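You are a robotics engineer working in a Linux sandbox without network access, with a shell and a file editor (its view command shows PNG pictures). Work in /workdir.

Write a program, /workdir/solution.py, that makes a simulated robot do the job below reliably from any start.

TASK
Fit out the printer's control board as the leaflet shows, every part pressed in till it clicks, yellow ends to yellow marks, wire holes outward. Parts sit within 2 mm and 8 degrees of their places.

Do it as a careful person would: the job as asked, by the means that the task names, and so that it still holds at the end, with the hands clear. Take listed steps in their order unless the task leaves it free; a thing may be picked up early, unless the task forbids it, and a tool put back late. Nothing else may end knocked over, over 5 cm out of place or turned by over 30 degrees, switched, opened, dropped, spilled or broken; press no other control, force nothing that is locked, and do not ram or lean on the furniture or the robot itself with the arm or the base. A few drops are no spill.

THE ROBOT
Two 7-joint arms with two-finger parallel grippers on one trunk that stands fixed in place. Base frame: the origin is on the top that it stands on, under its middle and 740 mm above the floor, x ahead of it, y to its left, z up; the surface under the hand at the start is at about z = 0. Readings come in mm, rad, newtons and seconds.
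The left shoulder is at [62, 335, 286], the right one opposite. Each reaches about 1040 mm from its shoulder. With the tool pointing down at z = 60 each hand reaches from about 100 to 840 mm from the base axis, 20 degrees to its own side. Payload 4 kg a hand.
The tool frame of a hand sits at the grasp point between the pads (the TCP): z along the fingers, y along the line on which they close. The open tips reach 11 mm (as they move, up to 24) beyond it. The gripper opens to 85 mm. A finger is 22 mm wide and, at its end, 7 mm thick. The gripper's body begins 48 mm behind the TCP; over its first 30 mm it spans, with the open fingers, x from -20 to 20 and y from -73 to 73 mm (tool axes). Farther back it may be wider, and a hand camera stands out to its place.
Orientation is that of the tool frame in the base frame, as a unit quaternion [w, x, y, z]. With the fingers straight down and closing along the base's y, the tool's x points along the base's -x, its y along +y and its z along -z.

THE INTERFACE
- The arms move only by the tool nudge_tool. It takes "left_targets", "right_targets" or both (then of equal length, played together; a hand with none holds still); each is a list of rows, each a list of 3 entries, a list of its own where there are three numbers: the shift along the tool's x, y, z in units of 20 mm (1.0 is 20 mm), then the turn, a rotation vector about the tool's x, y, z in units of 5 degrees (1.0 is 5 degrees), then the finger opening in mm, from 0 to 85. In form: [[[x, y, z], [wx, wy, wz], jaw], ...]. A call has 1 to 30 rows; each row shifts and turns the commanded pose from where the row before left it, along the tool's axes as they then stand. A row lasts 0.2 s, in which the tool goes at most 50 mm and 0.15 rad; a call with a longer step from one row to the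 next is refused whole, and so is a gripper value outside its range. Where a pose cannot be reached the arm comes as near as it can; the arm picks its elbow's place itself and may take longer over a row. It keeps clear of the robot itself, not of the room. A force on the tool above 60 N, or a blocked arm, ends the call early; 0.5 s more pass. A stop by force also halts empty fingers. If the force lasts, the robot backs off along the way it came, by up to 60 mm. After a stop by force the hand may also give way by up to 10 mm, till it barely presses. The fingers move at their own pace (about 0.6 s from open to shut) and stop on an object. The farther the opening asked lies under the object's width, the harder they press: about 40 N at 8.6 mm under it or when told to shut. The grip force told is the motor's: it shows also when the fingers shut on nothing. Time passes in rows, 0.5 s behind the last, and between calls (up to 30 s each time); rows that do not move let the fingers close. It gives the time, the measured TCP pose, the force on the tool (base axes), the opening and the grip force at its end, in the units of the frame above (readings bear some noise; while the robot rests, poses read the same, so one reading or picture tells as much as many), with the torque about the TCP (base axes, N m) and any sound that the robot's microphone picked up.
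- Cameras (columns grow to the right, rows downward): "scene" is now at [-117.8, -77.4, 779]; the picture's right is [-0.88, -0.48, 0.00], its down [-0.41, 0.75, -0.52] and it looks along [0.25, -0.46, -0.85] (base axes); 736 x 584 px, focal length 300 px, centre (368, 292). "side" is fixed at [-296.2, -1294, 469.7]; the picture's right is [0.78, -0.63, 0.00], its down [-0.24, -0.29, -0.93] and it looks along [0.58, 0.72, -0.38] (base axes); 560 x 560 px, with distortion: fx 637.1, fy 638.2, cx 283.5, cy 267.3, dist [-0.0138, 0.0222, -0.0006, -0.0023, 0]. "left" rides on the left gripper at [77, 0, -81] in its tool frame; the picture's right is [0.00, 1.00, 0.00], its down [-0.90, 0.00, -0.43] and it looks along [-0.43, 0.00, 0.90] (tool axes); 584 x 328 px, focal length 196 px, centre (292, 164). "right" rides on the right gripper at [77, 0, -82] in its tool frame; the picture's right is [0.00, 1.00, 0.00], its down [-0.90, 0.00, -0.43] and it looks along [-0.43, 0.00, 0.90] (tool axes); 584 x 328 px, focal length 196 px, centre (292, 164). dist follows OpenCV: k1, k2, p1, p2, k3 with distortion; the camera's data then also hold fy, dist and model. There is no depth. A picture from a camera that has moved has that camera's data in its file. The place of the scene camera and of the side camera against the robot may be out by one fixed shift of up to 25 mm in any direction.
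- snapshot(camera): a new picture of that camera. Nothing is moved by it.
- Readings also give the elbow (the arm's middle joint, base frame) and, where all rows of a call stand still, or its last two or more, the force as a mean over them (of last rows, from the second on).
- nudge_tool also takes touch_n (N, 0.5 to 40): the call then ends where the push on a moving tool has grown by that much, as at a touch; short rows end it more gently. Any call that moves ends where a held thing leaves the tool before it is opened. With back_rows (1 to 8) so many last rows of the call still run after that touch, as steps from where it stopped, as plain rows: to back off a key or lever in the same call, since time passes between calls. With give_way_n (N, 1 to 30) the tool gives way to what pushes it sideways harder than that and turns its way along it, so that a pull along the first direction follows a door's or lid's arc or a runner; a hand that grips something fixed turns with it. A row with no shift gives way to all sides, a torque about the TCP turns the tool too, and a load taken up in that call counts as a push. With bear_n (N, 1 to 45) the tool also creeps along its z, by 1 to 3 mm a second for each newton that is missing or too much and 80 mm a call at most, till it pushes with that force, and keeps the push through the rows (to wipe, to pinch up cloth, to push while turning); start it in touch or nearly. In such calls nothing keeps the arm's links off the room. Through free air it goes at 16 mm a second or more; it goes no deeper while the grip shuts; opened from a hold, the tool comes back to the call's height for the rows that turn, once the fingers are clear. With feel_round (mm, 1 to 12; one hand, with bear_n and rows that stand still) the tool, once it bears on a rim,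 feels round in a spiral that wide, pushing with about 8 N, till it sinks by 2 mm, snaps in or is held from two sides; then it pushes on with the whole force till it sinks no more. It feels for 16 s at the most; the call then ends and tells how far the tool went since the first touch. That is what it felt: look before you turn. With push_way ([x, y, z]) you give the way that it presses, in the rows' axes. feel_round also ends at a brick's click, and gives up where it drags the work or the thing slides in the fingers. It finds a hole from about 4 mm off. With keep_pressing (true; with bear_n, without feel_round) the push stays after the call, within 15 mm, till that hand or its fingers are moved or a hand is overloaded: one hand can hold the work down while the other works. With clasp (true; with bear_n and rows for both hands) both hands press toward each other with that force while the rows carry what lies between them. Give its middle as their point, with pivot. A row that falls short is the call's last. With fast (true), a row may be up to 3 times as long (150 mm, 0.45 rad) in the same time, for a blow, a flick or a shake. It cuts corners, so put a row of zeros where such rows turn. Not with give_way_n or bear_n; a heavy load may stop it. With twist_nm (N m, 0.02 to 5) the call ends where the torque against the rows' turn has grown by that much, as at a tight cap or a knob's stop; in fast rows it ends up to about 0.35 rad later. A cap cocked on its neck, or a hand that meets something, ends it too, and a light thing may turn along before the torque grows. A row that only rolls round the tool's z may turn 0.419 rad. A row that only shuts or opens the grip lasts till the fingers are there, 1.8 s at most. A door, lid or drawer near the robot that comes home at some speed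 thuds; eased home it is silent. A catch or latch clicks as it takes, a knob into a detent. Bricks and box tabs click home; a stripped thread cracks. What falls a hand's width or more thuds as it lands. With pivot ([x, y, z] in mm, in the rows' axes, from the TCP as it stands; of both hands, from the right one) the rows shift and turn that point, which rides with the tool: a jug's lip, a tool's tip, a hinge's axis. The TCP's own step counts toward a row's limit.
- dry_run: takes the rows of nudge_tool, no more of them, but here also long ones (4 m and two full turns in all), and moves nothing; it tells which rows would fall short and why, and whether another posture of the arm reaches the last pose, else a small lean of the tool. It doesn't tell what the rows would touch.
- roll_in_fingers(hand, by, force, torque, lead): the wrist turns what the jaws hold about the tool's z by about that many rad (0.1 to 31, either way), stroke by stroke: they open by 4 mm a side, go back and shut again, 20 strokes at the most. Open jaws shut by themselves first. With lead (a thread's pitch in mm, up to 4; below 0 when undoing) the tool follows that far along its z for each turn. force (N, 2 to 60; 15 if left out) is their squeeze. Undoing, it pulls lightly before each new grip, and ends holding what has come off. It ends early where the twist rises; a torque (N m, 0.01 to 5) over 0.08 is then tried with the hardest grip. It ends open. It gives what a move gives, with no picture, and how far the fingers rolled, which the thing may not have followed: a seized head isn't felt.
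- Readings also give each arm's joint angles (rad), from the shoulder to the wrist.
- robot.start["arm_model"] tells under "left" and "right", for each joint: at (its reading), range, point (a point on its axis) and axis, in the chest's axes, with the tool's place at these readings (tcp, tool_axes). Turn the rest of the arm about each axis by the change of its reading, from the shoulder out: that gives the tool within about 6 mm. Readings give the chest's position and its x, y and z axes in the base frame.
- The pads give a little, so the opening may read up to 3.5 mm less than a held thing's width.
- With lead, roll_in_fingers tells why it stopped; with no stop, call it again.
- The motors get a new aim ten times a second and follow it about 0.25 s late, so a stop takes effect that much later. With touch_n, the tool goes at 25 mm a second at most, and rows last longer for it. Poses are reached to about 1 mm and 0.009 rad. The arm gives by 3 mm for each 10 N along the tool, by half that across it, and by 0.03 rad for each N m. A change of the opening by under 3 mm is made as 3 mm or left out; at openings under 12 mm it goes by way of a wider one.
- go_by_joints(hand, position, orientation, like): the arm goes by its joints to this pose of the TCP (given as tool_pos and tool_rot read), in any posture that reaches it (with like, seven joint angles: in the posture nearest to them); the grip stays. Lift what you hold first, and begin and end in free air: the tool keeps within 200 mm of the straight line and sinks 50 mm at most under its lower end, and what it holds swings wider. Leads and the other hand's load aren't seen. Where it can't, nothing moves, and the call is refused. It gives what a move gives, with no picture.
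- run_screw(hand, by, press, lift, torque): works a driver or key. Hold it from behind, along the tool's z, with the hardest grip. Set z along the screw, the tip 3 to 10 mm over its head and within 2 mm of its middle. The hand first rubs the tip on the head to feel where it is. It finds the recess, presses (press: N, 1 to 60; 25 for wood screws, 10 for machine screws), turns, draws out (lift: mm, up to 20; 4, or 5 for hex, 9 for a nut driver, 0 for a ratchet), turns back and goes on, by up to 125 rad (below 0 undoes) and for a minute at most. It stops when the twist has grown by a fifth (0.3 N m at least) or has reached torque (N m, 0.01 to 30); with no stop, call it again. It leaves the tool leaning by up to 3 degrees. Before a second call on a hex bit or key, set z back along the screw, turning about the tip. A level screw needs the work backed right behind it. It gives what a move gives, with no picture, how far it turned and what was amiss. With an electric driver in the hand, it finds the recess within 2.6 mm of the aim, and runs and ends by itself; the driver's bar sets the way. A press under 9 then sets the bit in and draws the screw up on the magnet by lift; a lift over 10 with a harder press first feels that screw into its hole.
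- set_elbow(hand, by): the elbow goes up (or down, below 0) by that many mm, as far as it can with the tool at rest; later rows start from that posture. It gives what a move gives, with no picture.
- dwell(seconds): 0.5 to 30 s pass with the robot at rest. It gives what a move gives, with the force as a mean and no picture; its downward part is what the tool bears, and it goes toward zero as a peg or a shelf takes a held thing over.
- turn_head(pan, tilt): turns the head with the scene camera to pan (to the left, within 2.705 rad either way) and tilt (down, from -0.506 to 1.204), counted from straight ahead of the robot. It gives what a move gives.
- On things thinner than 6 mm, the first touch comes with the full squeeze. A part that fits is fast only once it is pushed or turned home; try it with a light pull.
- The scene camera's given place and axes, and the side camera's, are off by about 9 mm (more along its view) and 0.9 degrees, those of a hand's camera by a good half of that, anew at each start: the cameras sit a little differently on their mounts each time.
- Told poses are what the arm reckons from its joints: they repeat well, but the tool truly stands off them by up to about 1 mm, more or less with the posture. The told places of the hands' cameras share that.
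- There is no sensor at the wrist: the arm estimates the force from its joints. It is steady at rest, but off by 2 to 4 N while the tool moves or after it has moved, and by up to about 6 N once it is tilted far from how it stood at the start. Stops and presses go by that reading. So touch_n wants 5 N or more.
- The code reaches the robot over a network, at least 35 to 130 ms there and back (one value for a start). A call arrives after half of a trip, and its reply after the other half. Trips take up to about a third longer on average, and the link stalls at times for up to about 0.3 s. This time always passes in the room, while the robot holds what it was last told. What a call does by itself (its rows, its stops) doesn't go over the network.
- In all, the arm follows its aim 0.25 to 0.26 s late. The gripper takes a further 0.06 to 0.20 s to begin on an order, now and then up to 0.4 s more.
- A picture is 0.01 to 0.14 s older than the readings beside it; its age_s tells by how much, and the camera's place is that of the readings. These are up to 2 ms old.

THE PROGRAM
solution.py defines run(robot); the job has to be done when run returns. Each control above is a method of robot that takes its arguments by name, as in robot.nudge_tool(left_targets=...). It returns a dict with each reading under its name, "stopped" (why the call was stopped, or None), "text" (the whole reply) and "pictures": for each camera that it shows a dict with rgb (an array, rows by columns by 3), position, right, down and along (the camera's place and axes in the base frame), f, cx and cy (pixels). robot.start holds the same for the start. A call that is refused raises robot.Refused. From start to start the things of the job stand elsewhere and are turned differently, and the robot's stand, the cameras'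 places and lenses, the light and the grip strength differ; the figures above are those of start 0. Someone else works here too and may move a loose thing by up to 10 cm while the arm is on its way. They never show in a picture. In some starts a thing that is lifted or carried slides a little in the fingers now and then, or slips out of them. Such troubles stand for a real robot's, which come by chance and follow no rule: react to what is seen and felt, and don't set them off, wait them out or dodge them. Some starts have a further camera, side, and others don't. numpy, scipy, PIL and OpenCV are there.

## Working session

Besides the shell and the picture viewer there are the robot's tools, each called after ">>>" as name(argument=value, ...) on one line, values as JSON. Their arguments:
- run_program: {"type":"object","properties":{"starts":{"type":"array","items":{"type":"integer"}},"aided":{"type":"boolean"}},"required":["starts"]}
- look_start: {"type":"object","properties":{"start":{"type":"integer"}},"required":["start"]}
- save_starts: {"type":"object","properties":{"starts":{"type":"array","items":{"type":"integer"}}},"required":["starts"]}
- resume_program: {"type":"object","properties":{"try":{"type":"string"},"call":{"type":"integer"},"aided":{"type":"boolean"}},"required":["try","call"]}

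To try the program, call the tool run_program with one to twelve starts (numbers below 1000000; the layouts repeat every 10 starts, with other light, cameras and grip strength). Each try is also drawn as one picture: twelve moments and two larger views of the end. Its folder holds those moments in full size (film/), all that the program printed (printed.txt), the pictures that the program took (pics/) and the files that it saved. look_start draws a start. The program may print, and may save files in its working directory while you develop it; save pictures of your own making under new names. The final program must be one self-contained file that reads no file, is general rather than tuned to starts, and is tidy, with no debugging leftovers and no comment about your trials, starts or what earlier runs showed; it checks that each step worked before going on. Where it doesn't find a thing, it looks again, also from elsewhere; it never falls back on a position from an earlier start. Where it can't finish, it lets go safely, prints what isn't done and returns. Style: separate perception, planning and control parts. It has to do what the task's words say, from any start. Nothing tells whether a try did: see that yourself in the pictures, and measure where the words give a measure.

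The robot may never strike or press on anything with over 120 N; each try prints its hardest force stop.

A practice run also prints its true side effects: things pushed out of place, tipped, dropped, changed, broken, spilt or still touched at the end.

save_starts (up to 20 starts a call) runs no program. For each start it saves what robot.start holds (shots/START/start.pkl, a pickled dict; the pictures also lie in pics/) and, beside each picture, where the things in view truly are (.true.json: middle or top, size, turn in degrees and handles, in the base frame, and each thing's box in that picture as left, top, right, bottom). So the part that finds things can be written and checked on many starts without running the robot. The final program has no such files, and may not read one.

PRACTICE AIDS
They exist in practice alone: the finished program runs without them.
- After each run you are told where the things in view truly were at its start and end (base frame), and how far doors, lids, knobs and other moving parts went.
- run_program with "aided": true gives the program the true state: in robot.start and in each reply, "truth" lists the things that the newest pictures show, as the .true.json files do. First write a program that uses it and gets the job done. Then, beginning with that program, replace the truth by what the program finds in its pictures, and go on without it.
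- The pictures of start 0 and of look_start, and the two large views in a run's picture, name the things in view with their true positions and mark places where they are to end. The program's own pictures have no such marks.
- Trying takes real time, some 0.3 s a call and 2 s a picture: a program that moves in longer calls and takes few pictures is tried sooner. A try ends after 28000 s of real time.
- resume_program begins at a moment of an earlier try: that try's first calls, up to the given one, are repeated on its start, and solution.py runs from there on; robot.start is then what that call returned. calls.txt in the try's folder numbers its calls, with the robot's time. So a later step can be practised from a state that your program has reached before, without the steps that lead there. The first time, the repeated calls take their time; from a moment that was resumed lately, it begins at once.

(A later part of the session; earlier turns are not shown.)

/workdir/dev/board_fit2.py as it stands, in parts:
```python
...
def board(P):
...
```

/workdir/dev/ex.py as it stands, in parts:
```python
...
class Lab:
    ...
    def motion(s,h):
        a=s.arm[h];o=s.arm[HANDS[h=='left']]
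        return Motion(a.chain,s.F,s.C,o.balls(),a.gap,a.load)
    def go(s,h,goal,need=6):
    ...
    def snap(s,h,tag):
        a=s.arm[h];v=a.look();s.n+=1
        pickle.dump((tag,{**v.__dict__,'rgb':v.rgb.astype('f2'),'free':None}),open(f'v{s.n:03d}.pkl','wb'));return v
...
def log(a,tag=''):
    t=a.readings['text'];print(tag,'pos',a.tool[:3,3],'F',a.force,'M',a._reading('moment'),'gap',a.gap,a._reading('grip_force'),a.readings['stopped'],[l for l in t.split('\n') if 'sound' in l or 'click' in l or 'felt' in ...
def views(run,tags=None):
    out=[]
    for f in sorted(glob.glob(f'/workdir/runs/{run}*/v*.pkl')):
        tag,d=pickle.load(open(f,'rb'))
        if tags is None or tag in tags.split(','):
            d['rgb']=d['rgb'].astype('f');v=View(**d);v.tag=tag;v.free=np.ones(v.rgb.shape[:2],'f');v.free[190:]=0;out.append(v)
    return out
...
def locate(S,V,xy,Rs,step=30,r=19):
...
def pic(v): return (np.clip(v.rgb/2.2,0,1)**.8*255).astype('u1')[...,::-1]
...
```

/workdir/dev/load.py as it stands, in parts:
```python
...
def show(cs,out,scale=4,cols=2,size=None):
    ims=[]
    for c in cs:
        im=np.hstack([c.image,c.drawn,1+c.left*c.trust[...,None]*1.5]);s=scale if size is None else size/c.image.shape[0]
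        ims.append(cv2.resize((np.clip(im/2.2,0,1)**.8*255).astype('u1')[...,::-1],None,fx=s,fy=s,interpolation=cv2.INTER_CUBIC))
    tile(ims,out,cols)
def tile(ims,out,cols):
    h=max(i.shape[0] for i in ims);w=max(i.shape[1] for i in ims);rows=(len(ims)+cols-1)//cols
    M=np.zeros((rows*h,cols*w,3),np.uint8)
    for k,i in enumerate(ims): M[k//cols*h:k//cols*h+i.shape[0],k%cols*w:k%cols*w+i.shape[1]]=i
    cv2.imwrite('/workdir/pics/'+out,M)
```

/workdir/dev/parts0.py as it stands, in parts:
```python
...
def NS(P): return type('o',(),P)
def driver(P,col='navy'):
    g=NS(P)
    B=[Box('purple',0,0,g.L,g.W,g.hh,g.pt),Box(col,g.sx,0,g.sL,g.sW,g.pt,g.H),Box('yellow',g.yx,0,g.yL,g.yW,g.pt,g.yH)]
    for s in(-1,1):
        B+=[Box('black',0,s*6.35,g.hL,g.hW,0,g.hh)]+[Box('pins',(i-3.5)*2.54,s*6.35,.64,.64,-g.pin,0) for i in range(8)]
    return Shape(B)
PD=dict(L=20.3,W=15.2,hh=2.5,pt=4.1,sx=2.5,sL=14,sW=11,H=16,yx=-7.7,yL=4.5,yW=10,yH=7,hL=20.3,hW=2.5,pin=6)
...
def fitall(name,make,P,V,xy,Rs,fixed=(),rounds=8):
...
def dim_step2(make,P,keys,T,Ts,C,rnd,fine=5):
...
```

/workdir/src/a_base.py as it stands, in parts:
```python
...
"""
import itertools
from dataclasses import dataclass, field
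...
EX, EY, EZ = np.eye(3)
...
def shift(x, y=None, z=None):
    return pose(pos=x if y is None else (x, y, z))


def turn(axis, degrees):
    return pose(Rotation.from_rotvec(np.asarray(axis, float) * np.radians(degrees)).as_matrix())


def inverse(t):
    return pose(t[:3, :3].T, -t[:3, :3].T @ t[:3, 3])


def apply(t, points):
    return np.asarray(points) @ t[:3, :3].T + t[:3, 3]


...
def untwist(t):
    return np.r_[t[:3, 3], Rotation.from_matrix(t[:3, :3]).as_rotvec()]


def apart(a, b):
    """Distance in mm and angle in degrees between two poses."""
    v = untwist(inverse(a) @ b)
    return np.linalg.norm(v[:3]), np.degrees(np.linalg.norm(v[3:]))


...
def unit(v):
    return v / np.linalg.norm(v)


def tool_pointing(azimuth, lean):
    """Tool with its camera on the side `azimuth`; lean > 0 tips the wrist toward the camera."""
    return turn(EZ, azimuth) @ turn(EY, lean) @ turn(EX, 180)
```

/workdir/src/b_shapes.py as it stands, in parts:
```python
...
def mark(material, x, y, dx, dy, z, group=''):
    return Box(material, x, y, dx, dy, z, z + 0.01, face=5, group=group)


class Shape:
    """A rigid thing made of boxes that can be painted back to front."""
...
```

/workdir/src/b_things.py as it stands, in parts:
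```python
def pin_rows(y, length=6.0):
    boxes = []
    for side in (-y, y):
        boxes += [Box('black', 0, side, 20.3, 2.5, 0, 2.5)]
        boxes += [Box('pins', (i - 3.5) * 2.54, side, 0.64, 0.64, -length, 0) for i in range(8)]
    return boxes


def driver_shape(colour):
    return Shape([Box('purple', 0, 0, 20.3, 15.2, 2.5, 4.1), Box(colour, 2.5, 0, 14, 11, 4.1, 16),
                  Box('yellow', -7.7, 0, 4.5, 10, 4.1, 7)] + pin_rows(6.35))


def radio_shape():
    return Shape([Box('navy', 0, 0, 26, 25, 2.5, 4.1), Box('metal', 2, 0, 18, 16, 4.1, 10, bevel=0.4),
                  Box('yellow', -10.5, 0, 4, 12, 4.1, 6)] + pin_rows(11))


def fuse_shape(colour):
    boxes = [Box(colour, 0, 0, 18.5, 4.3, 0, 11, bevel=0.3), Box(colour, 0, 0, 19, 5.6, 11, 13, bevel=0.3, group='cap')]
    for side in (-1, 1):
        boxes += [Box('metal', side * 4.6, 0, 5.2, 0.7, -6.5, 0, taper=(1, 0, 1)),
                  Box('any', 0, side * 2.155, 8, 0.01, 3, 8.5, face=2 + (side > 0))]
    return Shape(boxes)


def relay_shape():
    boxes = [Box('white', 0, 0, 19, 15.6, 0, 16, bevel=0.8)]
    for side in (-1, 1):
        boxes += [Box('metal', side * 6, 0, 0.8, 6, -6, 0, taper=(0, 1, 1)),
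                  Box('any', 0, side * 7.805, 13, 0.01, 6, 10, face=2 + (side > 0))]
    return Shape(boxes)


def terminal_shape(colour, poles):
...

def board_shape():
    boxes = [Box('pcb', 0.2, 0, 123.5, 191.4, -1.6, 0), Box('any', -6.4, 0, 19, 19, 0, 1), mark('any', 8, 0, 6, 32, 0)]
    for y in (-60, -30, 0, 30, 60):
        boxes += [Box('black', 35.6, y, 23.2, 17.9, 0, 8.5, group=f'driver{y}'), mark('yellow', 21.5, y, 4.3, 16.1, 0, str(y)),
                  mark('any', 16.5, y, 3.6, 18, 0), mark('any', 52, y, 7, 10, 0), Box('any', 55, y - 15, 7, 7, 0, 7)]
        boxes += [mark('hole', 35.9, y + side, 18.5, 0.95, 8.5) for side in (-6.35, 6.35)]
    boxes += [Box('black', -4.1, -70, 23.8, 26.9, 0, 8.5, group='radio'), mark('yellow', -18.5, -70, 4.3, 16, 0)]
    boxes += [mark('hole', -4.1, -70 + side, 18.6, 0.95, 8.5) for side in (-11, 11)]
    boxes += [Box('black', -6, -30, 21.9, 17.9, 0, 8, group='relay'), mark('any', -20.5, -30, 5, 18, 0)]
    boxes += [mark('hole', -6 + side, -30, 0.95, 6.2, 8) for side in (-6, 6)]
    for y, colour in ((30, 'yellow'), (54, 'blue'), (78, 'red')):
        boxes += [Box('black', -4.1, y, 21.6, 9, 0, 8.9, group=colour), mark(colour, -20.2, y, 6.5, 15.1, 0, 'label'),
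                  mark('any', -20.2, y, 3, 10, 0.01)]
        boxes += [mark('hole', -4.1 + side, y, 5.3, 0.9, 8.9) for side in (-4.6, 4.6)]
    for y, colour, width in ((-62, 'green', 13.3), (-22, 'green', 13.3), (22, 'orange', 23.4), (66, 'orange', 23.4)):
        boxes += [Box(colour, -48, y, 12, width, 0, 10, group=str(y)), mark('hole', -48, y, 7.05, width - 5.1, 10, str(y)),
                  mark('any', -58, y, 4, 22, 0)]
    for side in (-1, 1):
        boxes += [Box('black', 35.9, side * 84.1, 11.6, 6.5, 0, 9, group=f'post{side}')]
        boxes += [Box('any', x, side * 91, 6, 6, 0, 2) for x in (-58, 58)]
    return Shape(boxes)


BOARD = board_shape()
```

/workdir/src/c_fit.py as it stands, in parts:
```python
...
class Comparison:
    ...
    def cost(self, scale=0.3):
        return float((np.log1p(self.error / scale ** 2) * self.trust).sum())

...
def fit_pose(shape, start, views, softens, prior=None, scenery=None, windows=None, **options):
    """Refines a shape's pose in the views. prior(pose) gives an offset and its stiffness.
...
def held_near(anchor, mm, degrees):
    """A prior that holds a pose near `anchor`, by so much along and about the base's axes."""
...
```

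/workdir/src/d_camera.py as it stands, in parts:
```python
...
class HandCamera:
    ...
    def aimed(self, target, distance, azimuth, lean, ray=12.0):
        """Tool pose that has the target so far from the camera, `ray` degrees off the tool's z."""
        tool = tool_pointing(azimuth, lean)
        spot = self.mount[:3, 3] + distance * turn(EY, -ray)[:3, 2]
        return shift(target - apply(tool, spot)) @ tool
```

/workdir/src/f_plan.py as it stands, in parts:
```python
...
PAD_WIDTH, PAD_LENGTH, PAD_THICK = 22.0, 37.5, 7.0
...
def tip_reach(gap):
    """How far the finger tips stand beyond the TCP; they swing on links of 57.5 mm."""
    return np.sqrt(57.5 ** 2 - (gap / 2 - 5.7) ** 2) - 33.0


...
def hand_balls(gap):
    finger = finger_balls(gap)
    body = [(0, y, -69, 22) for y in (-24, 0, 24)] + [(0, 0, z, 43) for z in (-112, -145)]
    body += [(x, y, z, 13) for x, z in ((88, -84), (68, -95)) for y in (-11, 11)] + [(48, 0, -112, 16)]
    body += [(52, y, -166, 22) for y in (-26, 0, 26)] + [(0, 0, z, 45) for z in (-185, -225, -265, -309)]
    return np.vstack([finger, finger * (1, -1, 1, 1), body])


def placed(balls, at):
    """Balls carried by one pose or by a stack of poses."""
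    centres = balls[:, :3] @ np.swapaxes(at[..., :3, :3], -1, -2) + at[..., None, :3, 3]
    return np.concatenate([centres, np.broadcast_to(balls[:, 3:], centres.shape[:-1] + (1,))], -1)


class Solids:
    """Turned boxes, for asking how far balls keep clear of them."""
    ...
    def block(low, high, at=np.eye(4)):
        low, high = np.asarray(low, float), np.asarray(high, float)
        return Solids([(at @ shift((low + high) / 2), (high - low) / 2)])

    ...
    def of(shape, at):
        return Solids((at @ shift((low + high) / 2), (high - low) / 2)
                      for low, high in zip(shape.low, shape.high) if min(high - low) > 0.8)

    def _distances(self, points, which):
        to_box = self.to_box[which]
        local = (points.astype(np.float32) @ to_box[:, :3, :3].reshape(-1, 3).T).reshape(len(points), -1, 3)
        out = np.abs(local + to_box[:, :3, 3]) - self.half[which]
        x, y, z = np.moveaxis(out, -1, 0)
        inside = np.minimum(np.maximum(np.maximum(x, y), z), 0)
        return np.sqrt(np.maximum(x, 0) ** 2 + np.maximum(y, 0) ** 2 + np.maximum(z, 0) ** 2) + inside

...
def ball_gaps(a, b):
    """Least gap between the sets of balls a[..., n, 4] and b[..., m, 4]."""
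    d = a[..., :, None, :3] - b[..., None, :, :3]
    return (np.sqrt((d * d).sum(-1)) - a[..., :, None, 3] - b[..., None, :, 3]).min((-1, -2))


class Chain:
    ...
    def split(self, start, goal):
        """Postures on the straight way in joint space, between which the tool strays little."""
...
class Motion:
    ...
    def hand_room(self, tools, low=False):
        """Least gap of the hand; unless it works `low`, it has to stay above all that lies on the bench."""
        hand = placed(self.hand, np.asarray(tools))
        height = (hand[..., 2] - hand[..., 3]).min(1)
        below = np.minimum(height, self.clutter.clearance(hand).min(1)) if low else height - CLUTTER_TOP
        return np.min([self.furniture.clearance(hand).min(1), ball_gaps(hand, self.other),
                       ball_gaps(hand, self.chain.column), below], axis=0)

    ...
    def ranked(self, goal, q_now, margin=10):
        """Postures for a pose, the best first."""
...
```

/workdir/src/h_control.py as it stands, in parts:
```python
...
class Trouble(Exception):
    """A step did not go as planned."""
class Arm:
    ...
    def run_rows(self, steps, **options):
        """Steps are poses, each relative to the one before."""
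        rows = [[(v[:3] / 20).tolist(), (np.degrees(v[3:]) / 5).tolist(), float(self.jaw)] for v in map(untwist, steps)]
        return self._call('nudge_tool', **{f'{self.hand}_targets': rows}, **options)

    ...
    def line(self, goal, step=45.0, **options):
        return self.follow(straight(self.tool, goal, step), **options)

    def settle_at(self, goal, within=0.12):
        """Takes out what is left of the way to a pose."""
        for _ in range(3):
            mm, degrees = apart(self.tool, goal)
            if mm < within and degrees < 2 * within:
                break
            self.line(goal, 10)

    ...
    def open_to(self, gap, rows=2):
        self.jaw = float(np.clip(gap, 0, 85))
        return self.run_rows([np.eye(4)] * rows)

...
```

```bash
cd /workdir/dev; cat > vs.py <<'EOF'
# vs.py run tags out cols scale [x0 y0 x1 y1]
from ex import *
run,tags,out,cols,sc=sys.argv[1:6];c=list(map(int,sys.argv[6:10]));ims=[]
for i,v in enumerate(views(run,None if tags=='all' else tags)):
    im=pic(v)
    if c: im=im[c[1]:c[3],c[0]:c[2]]
    im=cv2.resize(im,None,fx=float(sc),fy=float(sc),interpolation=cv2.INTER_CUBIC);cv2.putText(im,f'{i} {v.tag}',(3,14),0,.5,(0,255,255),1);ims.append(im)
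tile(ims,out,int(cols))
EOF
python3 vs.py 009 bridge b1.png 2 2 120 0 470 190;python3 vs.py 009 extr e1.png 7 3 260 85 325 150; python3 - <<'EOF'
import cv2,numpy as np
a,b=cv2.imread('/workdir/pics/b1.png'),cv2.imread('/workdir/pics/e1.png');w=max(a.shape[1],b.shape[1])
cv2.imwrite('/workdir/pics/b1.png',np.vstack([np.pad(x,((0,0),(0,w-x.shape[1]),(0,0))) for x in(a,b)]))
EOF
```

```text
(no output)
```

View /workdir/pics/b1.png

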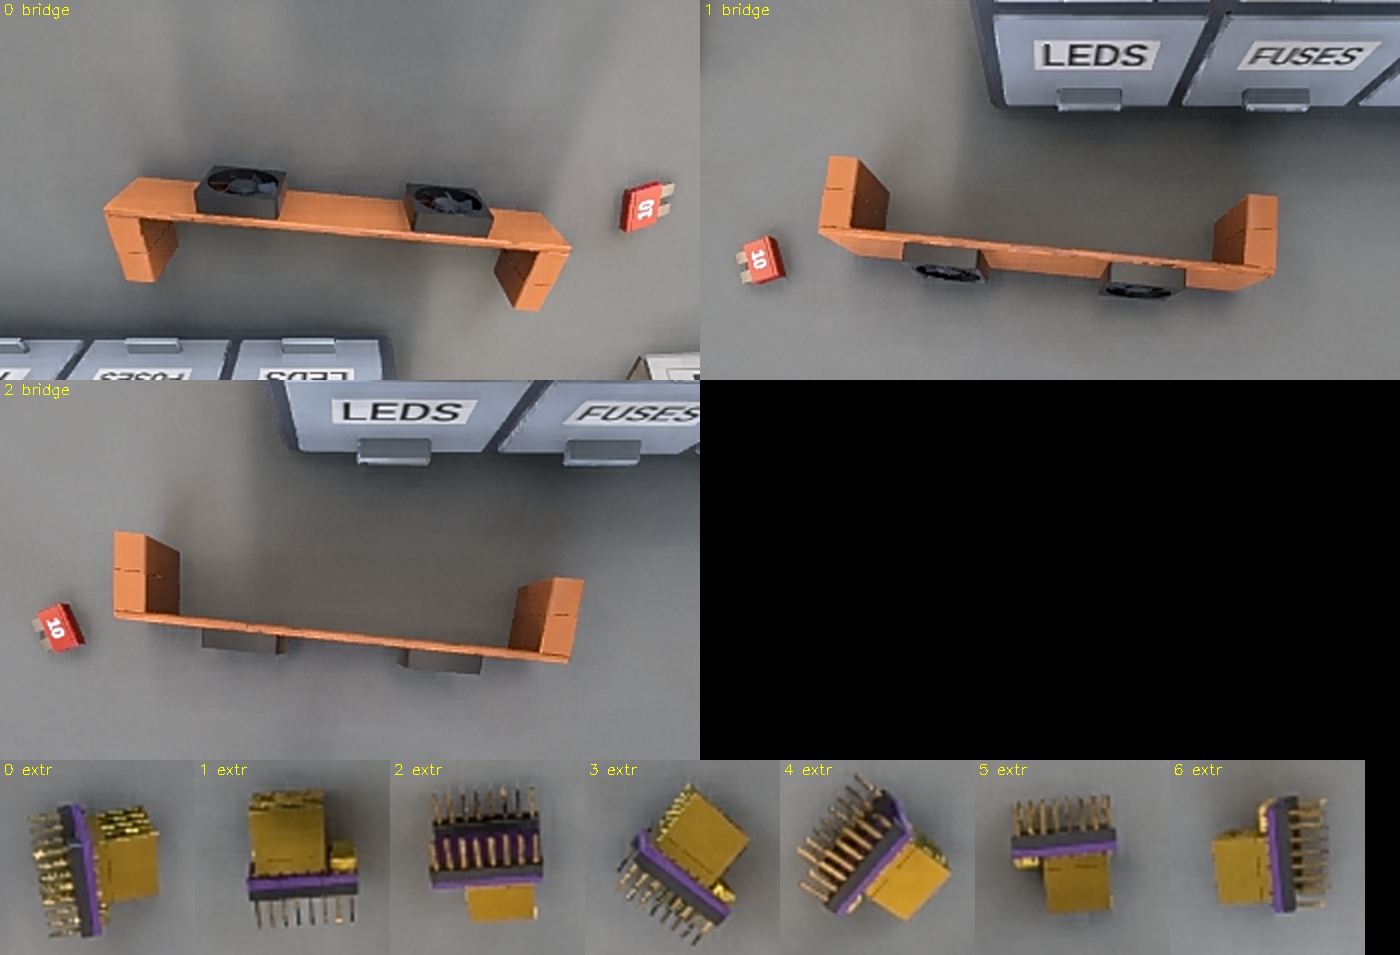

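```bash
cd /workdir/dev; cat > parts1.py <<'EOF'
from parts0 import *
from ex import views,locate
def bridge(P):
    g=NS(P)
    B=[Box('orange',0,0,g.W,g.L,g.h,g.t,bevel=.4)]
    for s in(-1,1):
        B+=[Box('orange',0,s*g.ly,g.lW,g.lT,0,g.h,group='l%d'%s),Box('black',0,s*g.fy,g.fW,g.fL,g.t,g.H,group='f%d'%s),mark('any',0,s*g.fy,26,26,g.H)]
    return Shape(B)
PB=dict(W=32,L=176,h=29,t=32,ly=82,lW=32,lT=12,fy=38,fW=28,fL=28,H=39)
X=lambda a:turn(EX,a);Y=lambda a:turn(EY,a)
C=fitall('extr',lambda P:driver(P,'gold'),PD,views('009','extr'),(333,-113),[X(100),X(-100)],(),rounds=12)
V=views('009','bridge');S=bridge(PB);res=[]
for a in (-5,175):
    T=shift(383,-822,16)@turn(EZ,a)@Y(90)@shift(0,0,-19.5)
    T,_,c=fit_pose(S,T,V,[4,2,1,0]);res.append((sum(x.cost() for x in c),T))
print([r[0] for r in res]);T=min(res,key=lambda r:r[0])[1];Ts=[T]*3
for r in range(10):
    S=bridge(PB);C2=[];T,_,_=fit_pose(S,T,V,[0])
    for i,v in enumerate(V):
        Ts[i],_,c=fit_pose(S,T,[v],[.7,0],prior=held_near(T,.25,.1));C2.append(c)
    dim_step2(bridge,PB,[k for k in PB if k!='W'],T,Ts,C2,r,3)
print(' '.join(f'{k}={PB[k]:.2f}' for k in PB),apply(T,S.outline.mean(0)))
show(C[:6],'p1.png',cols=3,size=150);show([c[0] for c in C2],'p2.png',cols=1,scale=2)
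a,b=cv2.imread('/workdir/pics/p1.png'),cv2.imread('/workdir/pics/p2.png');w=max(a.shape[1],b.shape[1])
cv2.imwrite('/workdir/pics/p1.png',np.vstack([np.pad(x,((0,0),(0,w-x.shape[1]),(0,0))) for x in(a,b)]))
EOF
python3 parts1.py
```

```text
extr [3438, 3472, 5148, 5940]
extr L=20.01 W=15.06 hh=2.31 pt=4.17 sx=2.01 sL=12.84 sW=11.04 H=16.00 yx=-7.68 yL=4.19 yW=9.96 yH=6.26 hL=20.08 hW=2.19 pin=5.82 centre [ 333.8  -113.26    6.58] z [ 0.01  0.98 -0.19]
[17844.0380859375, 7048.829833984375]
W=32.00 L=176.55 h=28.33 t=31.13 ly=82.29 lW=31.60 lT=11.79 fy=40.11 fW=29.91 fL=29.52 H=39.21 [ 384.01 -822.41   14.68]
```

View /workdir/pics/p1.png

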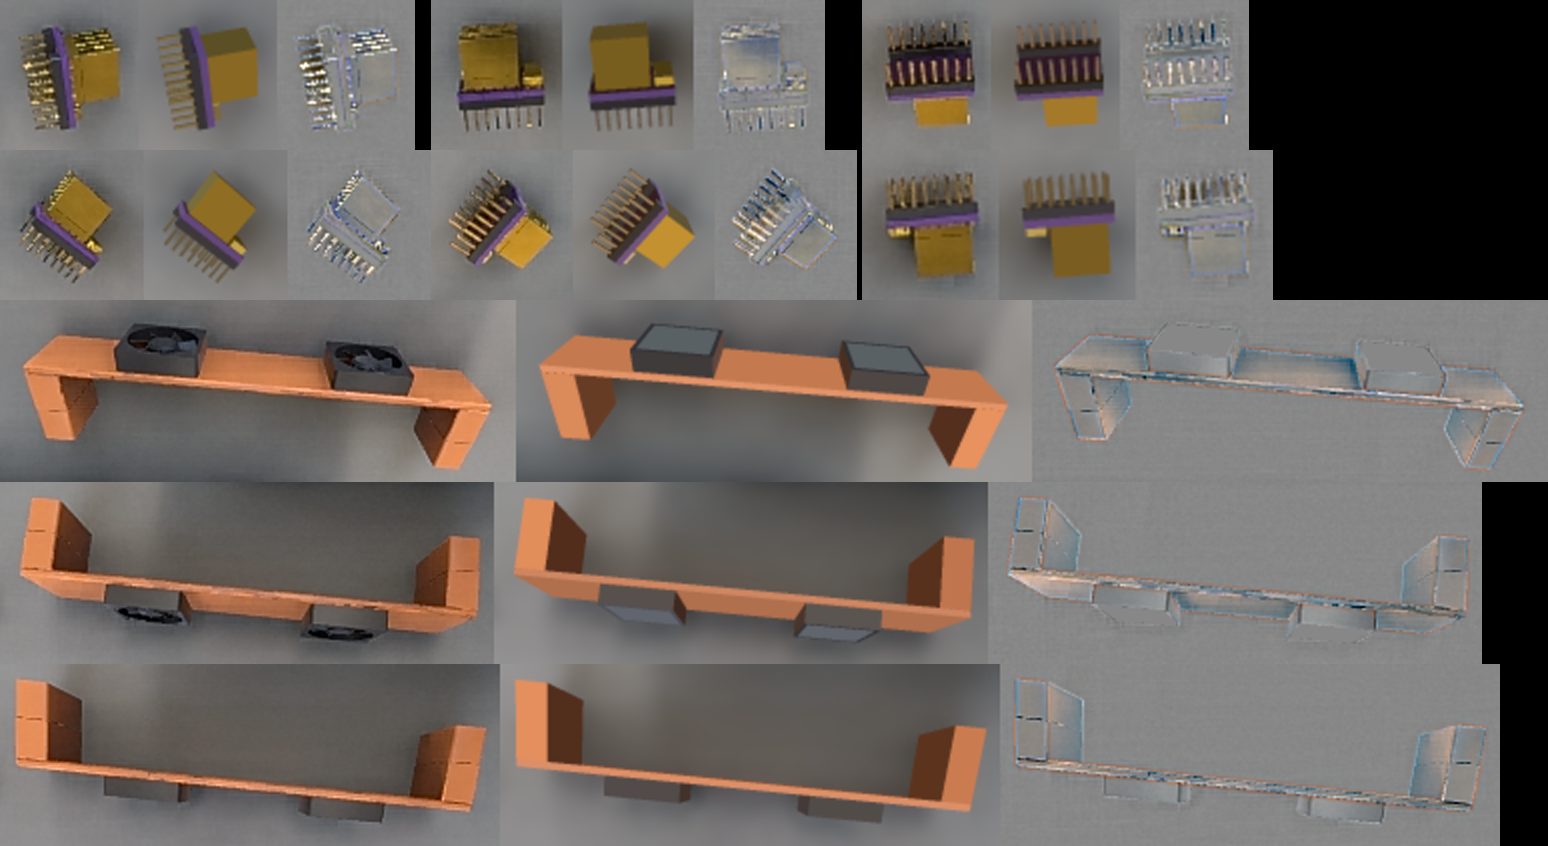

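```bash
cd /workdir; python3 - <<'EOF'
p='/workdir/src/b_things.py';s=open(p).read()
s=s.replace("""    return Shape([Box('purple', 0, 0, 20.3, 15.2, 2.5, 4.1), Box(colour, 2.5, 0, 14, 11, 4.1, 16),
                  Box('yellow', -7.7, 0, 4.5, 10, 4.1, 7)] + pin_rows(6.35))""","""    return Shape([Box('purple', 0, 0, 20.2, 15.2, 2.5, 4.1), Box(colour, 2, 0, 12.9, 11, 4.1, 16),
                  Box('yellow', -7.7, 0, 4.2, 10, 4.1, 6.3)] + pin_rows(6.35))""").replace("Box('black', 0, side, 20.3, 2.5, 0, 2.5)","Box('black', 0, side, 20.2, 2.4, 0, 2.5)")
s=s.replace('''def board_shape():''','''def bridge_shape():
    boxes = [Box('orange', 0, 0, 32, 176.4, 28.2, 31.1, bevel=0.4)]
    for side in (-1, 1):
        boxes += [Box('orange', 0, side * 82.2, 32, 12, 0, 28.2, group=f'leg{side}'),
                  Box('black', 0, side * 40, 30, 30, 31.1, 39, group=f'fan{side}'), mark('any', 0, side * 40, 26, 26, 39)]
    return Shape(boxes)


def board_shape():''')
s=s.replace('''BOARD = board_shape()
''','''BOARD = board_shape()


@dataclass(eq=False)
class Handle:
    """A block of a part that the fingers can close on, along one of the part's axes."""
    axis: int
    low: tuple
    high: tuple

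    def __post_init__(self):
        self.middle = (np.array(self.low) + self.high) / 2
        self.width = self.high[self.axis] - self.low[self.axis]


def handles(axes, half_x, half_y, z0, z1, x=0.0, y=0.0):
    return [Handle('xyz'.index(a), (x - half_x, y - half_y, z0), (x + half_x, y + half_y, z1)) for a in axes]


@dataclass(eq=False)
class Kind:
    """A sort of part. Its frame is that of its seat on the board.

    `rests` are the turns (axis, degrees) that lay it from upright into the poses it lies in;
    `travel` is how far it goes into its seat.
    """
    name: str
    shape: Shape
    colour: str
    handles: list
    rests: list
    travel: float
    reversible: bool = False

    def __post_init__(self):
        self.middle = self.shape.outline.mean(0)
        self.top = self.shape.outline[-1, 2]
        self.rests = [self.set_down(turn(axis, degrees)) for axis, degrees in self.rests]

    def set_down(self, at, floor=0.0):
        """The pose moved so that the part's middle is over the origin and it touches the floor."""
        at = pose(at[:3, :3])
        x, y, _ = apply(at, self.middle)
        return shift(-x, -y, floor - apply(at, self.shape.corners)[..., 2].min()) @ at


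UPRIGHT, UPSIDE_DOWN = (EX, 0), (EX, 180)
ON_ENDS, ON_SIDES = [(EY, 90), (EY, -90)], [(EX, 90), (EX, -90)]


def driver_kind(name, colour):
    return Kind(name, driver_shape(colour), colour,
                handles('xy', 6.45, 5.5, 4.1, 16, x=2) + handles('xy', 10.1, 7.6, 0, 4.1),
                [UPRIGHT, UPSIDE_DOWN, (EX, 100), (EX, -100), (EY, 98), (EY, -90)], 6)


def fuse_kind(name, colour):
    return Kind(name, fuse_shape(colour), colour, handles('x', 9.4, 2.15, 0, 13) + handles('y', 9.25, 2.5, 0, 13),
                [(EX, 87), UPSIDE_DOWN, (EY, 90)], 6.5, reversible=True)


def terminal_kind(name, colour, poles):
    half = 2.54 * poles + 1.05
    return Kind(name, terminal_shape(colour, poles), colour, handles('xy', 6.8, half, 0, 14),
                [UPRIGHT, UPSIDE_DOWN] + ON_ENDS + ON_SIDES, 8)


STEPPER = driver_kind('stepper driver', 'navy')
EXTRUDER = driver_kind('extruder driver', 'gold')
FUSE_20, FUSE_15, FUSE_10 = fuse_kind('20 A fuse', 'yellow'), fuse_kind('15 A fuse', 'blue'), fuse_kind('10 A fuse', 'red')
RELAY = Kind('relay', relay_shape(), 'white', handles('xy', 9.5, 7.8, 0, 16),
             [UPRIGHT, UPSIDE_DOWN, (EX, 90), (EY, 90)], 6, reversible=True)
RADIO = Kind('radio module', radio_shape(), 'navy', handles('xy', 9, 8, 4.1, 10, x=2) + handles('xy', 13, 12.5, 0, 4.1),
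             [UPRIGHT, UPSIDE_DOWN] + ON_ENDS + ON_SIDES, 6)
NARROW = terminal_kind('narrow terminal block', 'green', 2)
WIDE = terminal_kind('wide terminal block', 'orange', 4)
BRIDGE = Kind('fan bridge', bridge_shape(), 'orange',
              handles('x', 16, 14, 28.2, 31.1) + handles('xy', 16, 6, 0, 31, y=82.2) + handles('xy', 16, 6, 0, 31, y=-82.2),
              [UPRIGHT, UPSIDE_DOWN, (EY, 90)], 9, reversible=True)


@dataclass(eq=False)
class Seat:
    """A place on the board, and the step of the leaflet that fills it."""
    step: int
    label: str
    kind: Kind
    place: tuple
    filled: bool = False

    @property
    def pose(self):
        return shift(self.place)


def leaflet_seats():
    seats = [Seat(2, label, STEPPER, (35.9, y, 8.5)) for label, y in (('X', 60), ('Y', 30), ('Z1', 0), ('Z2', -30))]
    seats += [Seat(2, 'E', EXTRUDER, (35.9, -60, 8.5))]
    seats += [Seat(3, label, kind, (-4.1, y, 8.9))
              for label, kind, y in (('20A', FUSE_20, 30), ('15A', FUSE_15, 54), ('10A', FUSE_10, 78))]
    seats += [Seat(4, 'RELAY', RELAY, (-6, -30, 8)), Seat(5, 'RADIO', RADIO, (-4.1, -70, 8.5))]
    seats += [Seat(6, label, kind, (-48, y, 10))
              for label, kind, y in (('FAN', NARROW, -62), ('HOT END', NARROW, -22), ('BED', WIDE, 22), ('POWER', WIDE, 66))]
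    return seats + [Seat(7, 'FANS', BRIDGE, (35.9, 0, 0))]
''')
open(p,'w').write(s)
EOF
cat > src/g_grasp.py <<'EOF'


# ======================================================================================
# Planning: grasps
# ======================================================================================

CELL = 0.4
ACROSS, ALONG = np.arange(-17, 17.01, CELL), np.arange(-8, 24, CELL)
BOX_EDGES = np.array([(a, b) for a in range(8) for b in range(a) if a ^ b in (1, 2, 4)])
APPROACHES = np.arange(0, 360, 4)


def grip_frame(handle, approach):
    """Tool axes at the handle's middle, in the part's frame."""
    y = np.eye(3)[handle.axis]
    z = turn(y, approach)[:3, :3] @ (EX if handle.axis == 2 else -EZ)
    return pose(np.c_[np.cross(y, z), y, z], handle.middle)


def sections(corners, near, far):
    """Outlines (x, z) of what boxes have between y = near and y = far."""
    a, b = corners[:, BOX_EDGES[:, 0]], corners[:, BOX_EDGES[:, 1]]
    run = b[..., 1] - a[..., 1]
    cuts = np.sort((np.array([near, far]) - a[..., 1:2]) / np.where(np.abs(run) < 1e-6, 1e-6, run)[..., None])
    inside = (cuts[..., 1] > 0) & (cuts[..., 0] < 1)
    points = (a[:, :, None] + np.clip(cuts, 0, 1)[..., None] * (b - a)[:, :, None])[..., ::2]
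    return [cv2.convexHull(p[keep].reshape(-1, 2).astype(np.float32))[:, 0] for p, keep in zip(points, inside) if keep.any()]


class PadMap:
    """For one way of closing, maps over the pad's place: its middle line ACROSS and its tip ALONG the tool."""

    ORIGIN = np.array([ACROSS[0] - 16, ALONG[0] - 42])
    SIZE = (int((np.ptp(ALONG) + 47) / CELL), int((np.ptp(ACROSS) + 32) / CELL))
    PAD = (int(PAD_WIDTH / CELL), int(PAD_LENGTH / CELL))

    @classmethod
    def paint(cls, outlines, approach):
        image = np.zeros(cls.SIZE, np.uint8)
        rot = turn(EY, -approach)[:3:2, :3:2]
        for outline in outlines:
            points = np.clip((outline @ rot.T - cls.ORIGIN) / CELL * 8, -3e4, 3e4)
            cv2.fillConvexPoly(image, np.rint(points).astype(np.int32), 1, cv2.LINE_8, 3)
        return image

    @classmethod
    def _cut(cls, image):
        left, top = np.rint((np.array([ACROSS[0], ALONG[0]]) - cls.ORIGIN) / CELL).astype(int)
        return image[top:top + len(ALONG), left:left + len(ACROSS)]

    @classmethod
    def clearance(cls, outlines, approach):
        distance = cv2.distanceTransform(1 - cls.paint(outlines, approach), cv2.DIST_L2, 3) * CELL
        kernel = np.ones(cls.PAD[::-1], np.uint8)
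        return np.minimum(cls._cut(cv2.erode(distance, kernel, anchor=(cls.PAD[0] // 2, cls.PAD[1] - 1))), 4.0)

    @classmethod
    def sums(cls, image):
        anchor = (cls.PAD[0] // 2, cls.PAD[1] - 1)
        return cls._cut(cv2.boxFilter(image.astype(np.float32), -1, cls.PAD, anchor=anchor, normalize=False)) * CELL ** 2


def finger_outlines(handle, corners, opening, first=0.4):
    """Outlines of the boxes (corners in the part's frame) that lie in the way of either finger."""
    corners = apply(inverse(grip_frame(handle, 0)), corners)
    near, far = handle.width / 2 + first, handle.width / 2 + opening + PAD_THICK + 0.8
    return sections(corners, near, far) + sections(corners, -far, -near)


@dataclass
class Grasp:
    """Where the tool is in the part's frame when the fingers hold it."""
    handle: Handle
    tool: np.ndarray
    cost: float
    margins: tuple = ()

    def flipped(self):
        return Grasp(self.handle, self.tool @ turn(EZ, 180), self.cost, self.margins)


@functools.lru_cache(maxsize=None)
def hold_cost(kind, handle, approach):
    """How poorly the pads would hold, for each of their places."""
    frame = inverse(grip_frame(handle, 0))
    face = sections(apply(frame, np.where(CORNER_BITS, handle.high, handle.low))[None], -1, 1)
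    image = PadMap.paint(face, approach)
    area = PadMap.sums(image)
    rows, columns = np.indices(image.shape) * CELL + PadMap.ORIGIN[::-1, None, None]
    middle = np.stack([PadMap.sums(image * g) / (area + 1e-3) for g in (columns, rows)], -1)
    lever = (apply(inverse(grip_frame(handle, approach)), kind.middle)[::2] - middle) @ grip_frame(handle, approach)[2, :3][::-2] * 1.0
    own = PadMap.clearance(finger_outlines(handle, kind.shape.corners, 3), approach)
    cost = 60 / (area + 1) + 0.02 * np.abs(ACROSS) + margin_cost(own + 0.3)
    return np.where(area > 9, cost, np.inf).astype(np.float16)


def margin_cost(margin):
    return np.where(margin > 0.5, 1.5 * np.maximum(2.2 - margin, 0) ** 2 - 0.05 * margin + 0.2, np.inf)


def tilt_of(tool):
    return np.degrees(np.arccos(np.clip(-tool[..., 2, 2], -1, 1)))


def grasps(kind, ends, most_tilt=70):
    """The grasps that suit a part at all of the ends, best first. An end is (pose, solids, opening)."""
    found = []
    for handle in kind.handles:
        tilts = np.array([[tilt_of(at @ grip_frame(handle, a)) for a in APPROACHES] for at, _, _ in ends])
        usable = np.flatnonzero(tilts.max(0) <= most_tilt)
        if not len(usable):
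            continue
        outlines = [finger_outlines(handle, apply(inverse(at), solids.near(apply(at, handle.middle), 60).corners()), opening, -0.5)
                    for at, solids, opening in ends]
        for i in usable:
            margins = [PadMap.clearance(o, APPROACHES[i]) for o in outlines]
            cost = hold_cost(kind, handle, APPROACHES[i]) + sum(margin_cost(m) for m in margins)
            row, column = np.unravel_index(cost.argmin(), cost.shape)
            if np.isfinite(cost[row, column]):
                tool = grip_frame(handle, APPROACHES[i]) @ shift(ACROSS[column], 0, ALONG[row] - tip_reach(handle.width))
                found.append(Grasp(handle, tool, cost[row, column] + ((tilts[:, i] / 60) ** 2).sum(),
                                   tuple(m[row, column] for m in margins)))
    return sorted(found, key=lambda grasp: grasp.cost)
EOF
sed -i 's/^import itertools/import functools\nimport itertools/' src/a_base.py
python3 - <<'EOF'
p='/workdir/src/g_grasp.py';s=open(p).read()
a=s.index("    rows, columns = np.indices");b=s.index("    own = PadMap")
s=s[:a]+s[b:]
open(p,'w').write(s)
p='/workdir/src/f_plan.py';s=open(p).read()
s=s.replace('''    def _distances(self''','''    def corners(self):
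        return np.array([apply(at, (2 * CORNER_BITS - 1) * half) for at, half in self.items]).reshape(-1, 8, 3)

    def near(self, point, distance):
        if not self.items:
            return self
        return Solids(itertools.compress(self.items, self._distances(np.array([point]), slice(None))[0] < distance))

    def _distances(self''')
open(p,'w').write(s)
EOF
cat > dev/t_grasp.py <<'EOF'
from load import *
TABLE=Solids.block((-300,-300,-30),(300,300,0))
seats=leaflet_seats()
def board_solids(upto):
    S=Solids.of(BOARD,np.eye(4))
    for s in seats[:upto]: S+=Solids.of(s.kind.shape,s.pose)
    return S
for i in (2,6,8,9,11,13,14):
    s=seats[i];k=s.kind;S=board_solids(i)
    for j,r in enumerate(k.rests):
      for up in(0,3):
        t=time.time();G=grasps(k,[(r,TABLE,6),(shift(0,0,up)@s.pose,S,2.5)])
        if G:
            g=G[0];h=g.handle
            print(k.name,'rest',j,'up',up,len(G),'handle',k.handles.index(h),'cost %.2f'%g.cost,'tilts %.0f %.0f'%(tilt_of(r@g.tool),tilt_of(g.tool)),np.array(g.margins),'%.2fs'%(time.time()-t))
EOF
cd dev; python3 t_grasp.py
```

```text
stepper driver rest 0 up 0 140 handle 1 cost 0.51 tilts 0 0 [4. 4.] 0.35s
stepper driver rest 0 up 3 140 handle 1 cost 0.51 tilts 0 0 [4. 4.] 0.20s
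stepper driver rest 2 up 0 12 handle 0 cost 3.60 tilts 68 32 [1.86 1.91] 0.06s
stepper driver rest 2 up 3 20 handle 0 cost 3.19 tilts 68 32 [2.41 2.67] 0.06s
stepper driver rest 3 up 0 12 handle 0 cost 3.11 tilts 68 32 [2.41 4.  ] 0.06s
stepper driver rest 3 up 3 20 handle 0 cost 3.11 tilts 68 32 [2.41 4.  ] 0.06s
stepper driver rest 4 up 0 22 handle 1 cost 3.10 tilts 70 28 [2.46 4.  ] 0.07s
stepper driver rest 4 up 3 22 handle 1 cost 3.10 tilts 70 28 [2.46 4.  ] 0.06s
stepper driver rest 5 up 0 26 handle 1 cost 2.16 tilts 62 28 [4. 4.] 0.07s
stepper driver rest 5 up 3 26 handle 1 cost 2.16 tilts 62 28 [4. 4.] 0.06s
15 A fuse rest 0 up 0 13 handle 0 cost 6.25 tilts 67 20 [1.86 2.03] 0.05s
15 A fuse rest 0 up 3 13 handle 0 cost 5.59 tilts 67 20 [1.48 2.03] 0.03s
15 A fuse rest 2 up 0 13 handle 1 cost 2.08 tilts 46 44 [2.57 2.19] 0.04s
15 A fuse rest 2 up 3 13 handle 1 cost 1.79 tilts 42 48 [3.12 2.57] 0.03s
relay rest 0 up 0 70 handle 1 cost 0.25 tilts 0 0 [4. 4.] 0.17s
relay rest 0 up 3 70 handle 1 cost 0.19 tilts 0 0 [4. 4.] 0.09s
relay rest 2 up 0 13 handle 0 cost 1.95 tilts 54 36 [2.57 2.29] 0.03s
relay rest 2 up 3 13 handle 0 cost 1.82 tilts 38 52 [2.19 2.41] 0.03s
relay rest 3 up 0 13 handle 1 cost 1.78 tilts 50 40 [2.19 2.19] 0.04s
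relay rest 3 up 3 13 handle 1 cost 1.61 tilts 42 48 [3.29 3.67] 0.03s
radio module rest 0 up 0 140 handle 2 cost 0.60 tilts 4 4 [4. 4.] 0.36s
radio module rest 0 up 3 140 handle 2 cost 0.60 tilts 4 4 [4. 4.] 0.19s
radio module rest 2 up 0 26 handle 1 cost 3.78 tilts 22 68 [2.84 4.  ] 0.07s
radio module rest 2 up 3 26 handle 3 cost 2.91 tilts 70 20 [4.   2.08] 0.06s
radio module rest 3 up 0 26 handle 1 cost 3.57 tilts 70 20 [2.57 4.  ] 0.07s
radio module rest 3 up 3 26 handle 3 cost 2.91 tilts 70 20 [4.   2.08] 0.07s
radio module rest 4 up 0 26 handle 2 cost 2.11 tilts 54 36 [3.12 2.19] 0.07s
radio module rest 4 up 3 26 handle 2 cost 1.95 tilts 50 40 [2.57 3.67] 0.07s
radio module rest 5 up 0 26 handle 2 cost 2.10 tilts 50 40 [3.12 2.57] 0.06s
radio module rest 5 up 3 26 handle 2 cost 1.94 tilts 50 40 [2.19 3.67] 0.06s
narrow terminal block rest 0 up 0 70 handle 0 cost 0.31 tilts 0 0 [4. 4.] 0.15s
narrow terminal block rest 0 up 3 70 handle 0 cost 0.31 tilts 0 0 [4. 4.] 0.09s
narrow terminal block rest 2 up 0 13 handle 1 cost 2.10 tilts 50 40 [2.57 2.29] 0.03s
narrow terminal block rest 2 up 3 13 handle 1 cost 1.96 tilts 50 40 [2.19 2.67] 0.03s
narrow terminal block rest 3 up 0 13 handle 1 cost 2.10 tilts 50 40 [2.57 2.29] 0.03s
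narrow terminal block rest 3 up 3 13 handle 1 cost 1.97 tilts 50 40 [2.19 3.82] 0.03s
narrow terminal block rest 4 up 0 13 handle 0 cost 1.96 tilts 42 48 [2.19 3.83] 0.03s
narrow terminal block rest 4 up 3 13 handle 0 cost 1.94 tilts 42 48 [2.19 4.  ] 0.03s
narrow terminal block rest 5 up 0 13 handle 0 cost 2.02 tilts 50 40 [2.19 3.44] 0.03s
narrow terminal block rest 5 up 3 13 handle 0 cost 1.99 tilts 46 44 [2.19 3.82] 0.03s
wide terminal block rest 0 up 0 70 handle 0 cost 0.18 tilts 0 0 [4. 4.] 0.15s
wide terminal block rest 0 up 3 70 handle 0 cost 0.18 tilts 0 0 [4. 4.] 0.09s
wide terminal block rest 2 up 0 13 handle 1 cost 2.10 tilts 50 40 [2.57 2.29] 0.03s
wide terminal block rest 2 up 3 13 handle 1 cost 1.96 tilts 50 40 [2.19 2.67] 0.03s
wide terminal block rest 3 up 0 13 handle 1 cost 2.10 tilts 50 40 [2.57 2.29] 0.03s
wide terminal block rest 3 up 3 13 handle 1 cost 1.97 tilts 50 40 [2.19 3.82] 0.03s
wide terminal block rest 4 up 0 13 handle 0 cost 1.47 tilts 42 48 [3.67 4.  ] 0.03s
wide terminal block rest 4 up 3 13 handle 0 cost 1.47 tilts 42 48 [3.67 4.  ] 0.03s
wide terminal block rest 5 up 0 13 handle 0 cost 1.47 tilts 46 44 [3.67 4.  ] 0.03s
wide terminal block rest 5 up 3 13 handle 0 cost 1.47 tilts 46 44 [3.67 4.  ] 0.03s
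fan bridge rest 0 up 0 113 handle 1 cost 0.18 tilts 0 0 [4. 4.] 0.38s
fan bridge rest 0 up 3 116 handle 1 cost 0.17 tilts 0 0 [4. 4.] 0.22s
```

```bash
cd /workdir; cat >> dev/ex.py <<'EOF'
TABLE=Solids.block((-900,-1900,-30),(1900,1900,-1.0))
def body_ok(L,h,tool,gap,margin=4):
    a=L.arm[h];m=L.motion(h);b=hand_balls(gap);b=placed(b[b[:,3]>0],tool)
    room=min((b[:,2]-b[:,3]).min(),L.F.clearance(b).min(),L.B.clearance(b).min(),ball_gaps(b,a.chain.column))
    return room>margin and len(m.ranked(tool,a.joints))>0
def good_views(L,h,target,n=3,dist=115):
    a=L.arm[h];m=L.motion(h);C=[]
    for az in range(0,360,30):
        for lean in(20,5,-15,-35):
            t=a.camera.aimed(np.array(target,float),dist+(15 if lean<0 else 0),az,lean)
            if m.hand_room([t],low=True)[0]>8 and len(m.ranked(t,a.joints)): C.append(t)
    out=[];d=lambda t:unit((t@a.camera.mount)[:3,3]-target)
    C.sort(key=lambda t:apart(t,a.tool)[1])
    while C and len(out)<n:
        t=max(C,key=lambda t:min([np.linalg.norm(d(t)-d(o)) for o in out]+[.9])-apart(t,out[-1] if out else a.tool)[1]/400);out.append(t)
    return out
def see(L,h,kind,xy,tag,n=3):
    V=[L.snap(h,tag) for t in good_views(L,h,np.r_[xy,8],n) if L.go(h,t)]
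    return locate(kind.shape,V,xy,[pose(r[:3,:3]) for r in kind.rests])
def pick(L,h,kind,P,ends,tag,most=68,want=None):
    a=L.arm[h];g=None;best=9e9
    for goal,solids in ends:
        for g0 in grasps(kind,[(P,TABLE,6),(goal,solids,2.5)],most):
            if want and not want(g0): continue
            ok=[x for x in(g0,g0.flipped()) if body_ok(L,h,P@x.tool,x.handle.width+12) and body_ok(L,h,goal@x.tool,x.handle.width+5) and body_ok(L,h,P@x.tool@shift(0,0,-30),x.handle.width+12)]
            if ok:
                if g0.cost<best: g,best,G=ok[0],g0.cost,goal
                break
    if g is None: print('no grasp',tag);return None,None
    T=P@g.tool;print(tag,'grasp',kind.handles.index(g.handle),g.cost,g.margins,tilt_of(T),tilt_of(G@g.tool),'cam z',(T@CAMERA_MOUNT)[2,3])
    hover=shift(0,0,14)@T@shift(0,0,-26)
    a.open_to(g.handle.width+12,3)
    if not L.go(h,hover,-50): return None,None
    L.snap(h,tag+'_hover');a.line(T@shift(0,0,-14));a.line(T,8);a.settle_at(T);log(a,'at grasp');L.snap(h,tag+'_at')
    held=inverse(a.tool)@P;held[1,3]-=apply(held,g.handle.middle)[1]
    a.open_to(g.handle.width-10,3);log(a,'closed');L.snap(h,tag+'_closed')
    a.line(shift(0,0,60)@a.tool,20);log(a,'lifted');L.snap(h,tag+'_lift')
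    a.load=np.array([[*apply(held,kind.middle),kind.shape.radius]]);a.width=g.handle.width
    return held,G
def part_at(a,held,goal): return untwist(inverse(goal)@a.tool@held)*np.r_[1,1,1,57.3,57.3,57.3]
def probe(L,h,kind,held,goal,offs,tag):
    a=L.arm[h];tool=lambda x,y,z:goal@shift(x,y,kind.travel+z)@inverse(held)
    for x,y in offs:
        a.line(tool(x,y,1.5),10);a.settle_at(tool(x,y,1.5),.15);f0=a.force
        a.line(tool(x,y,-3),1.2);print(tag,'probe',(x,y),'->',part_at(a,held,goal)[:3]-(0,0,kind.travel),'F',a.force-f0,a.readings['stopped'],[l for l in a.readings['text'].split('\n') if 'sound' in l],flush=True)
        a.run_rows([inverse(a.tool)@shift(0,0,2.25)@a.tool]*2)
def push(L,h,kind,held,goal,tag):
    a=L.arm[h];top=goal@shift(0,0,kind.travel+1)@inverse(held);a.line(top,10);a.settle_at(top);f0=a.force
    for i in range(22):
        r=a.run_rows([inverse(a.tool)@shift(0,0,-1)@a.tool]);snd=[l for l in r['text'].split('\n') if 'sound' in l]
        print(tag,'push',i,part_at(a,held,goal),'F',a.force-f0,snd,flush=True)
        if snd or (a.force-f0)[2]>34 or r['stopped']: break
    L.snap(h,tag+'_in');a.open_to(a.width+5,3);log(a,'opened');a.load=None
    a.line(shift(0,0,45)@a.tool,10);L.snap(h,tag+'_done')
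def start0(robot):
    B=shift(245.8,-479.6,25.5)
    L=Lab(robot,0,B,[dict(name='thing',centre=[545,-900,83],size=[249,190,165],yaw=90),dict(name='thing',centre=[545,0,83],size=[249,190,165],yaw=90)])
    h='right';a=L.arm[h];a.camera.mount=CAMERA_MOUNT@np.load('/workdir/dev/corr0r.npy');a.camera.blur=.45
    L.B=Solids.of(BOARD,B)+Solids.block((-75,-110,-26),(75,110,-15),B)+Solids.block((172,-810,0),(268,-630,13))+Solids.block((172,-330,0),(268,-150,13))
    return L,h,a
def fit_part(L,h,seat,xy,tag,offs=(),**kw):
    a=L.arm[h];kind=seat.kind;a.open_to(85,3);P=see(L,h,kind,xy,tag)
    ends=[(L.board@seat.pose@turn(EZ,k),L.B) for k in((0,180) if kind.reversible else(0,))]
    held,goal=pick(L,h,kind,P,ends,tag,**kw)
    if held is None: return
    if not L.go(h,shift(0,0,kind.travel+25)@goal@inverse(held),-50): raise Trouble('no way')
    v=L.snap(h,tag+'_above');B=fit_pose(BOARD,L.board,[v],[2,1,0])[0];print('board',untwist(inverse(L.board)@B)*np.r_[1,1,1,57,57,57])
    a.line(shift(0,0,kind.travel+5)@goal@inverse(held));v=L.snap(h,tag+'_near');B=fit_pose(BOARD,B,[v],[1,0])[0];print('board',untwist(inverse(L.board)@B)*np.r_[1,1,1,57,57,57])
    pickle.dump((held,goal,P,B),open(tag+'.pkl','wb'))
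    goal=B@inverse(L.board)@goal
    probe(L,h,kind,held,goal,offs,tag);a.line(shift(0,0,kind.travel+5)@goal@inverse(held));L.snap(h,tag+'_near2');push(L,h,kind,held,goal,tag)
    L.B+=Solids.of(kind.shape,goal)
EOF
cat > solution.py <<'EOF'
import sys; sys.path.insert(0,'/workdir/dev')
from ex import *
def run(robot):
    L,h,a=start0(robot);S=leaflet_seats()
    L.go('left',shift(300,330,350)@tool_pointing(180,0))
    offs=[(0,0),(.6,0),(-.6,0),(0,.6),(0,-.6),(1.3,0),(-1.3,0),(0,1.3),(0,-1.3)]
    fit_part(L,h,S[4],(333,-113),'extr',offs)
    fit_part(L,h,S[6],(358,-499),'fuse',offs)
    fit_part(L,h,S[10],(346,-608),'narrow',offs)
EOF
```

```text
(no output)
```

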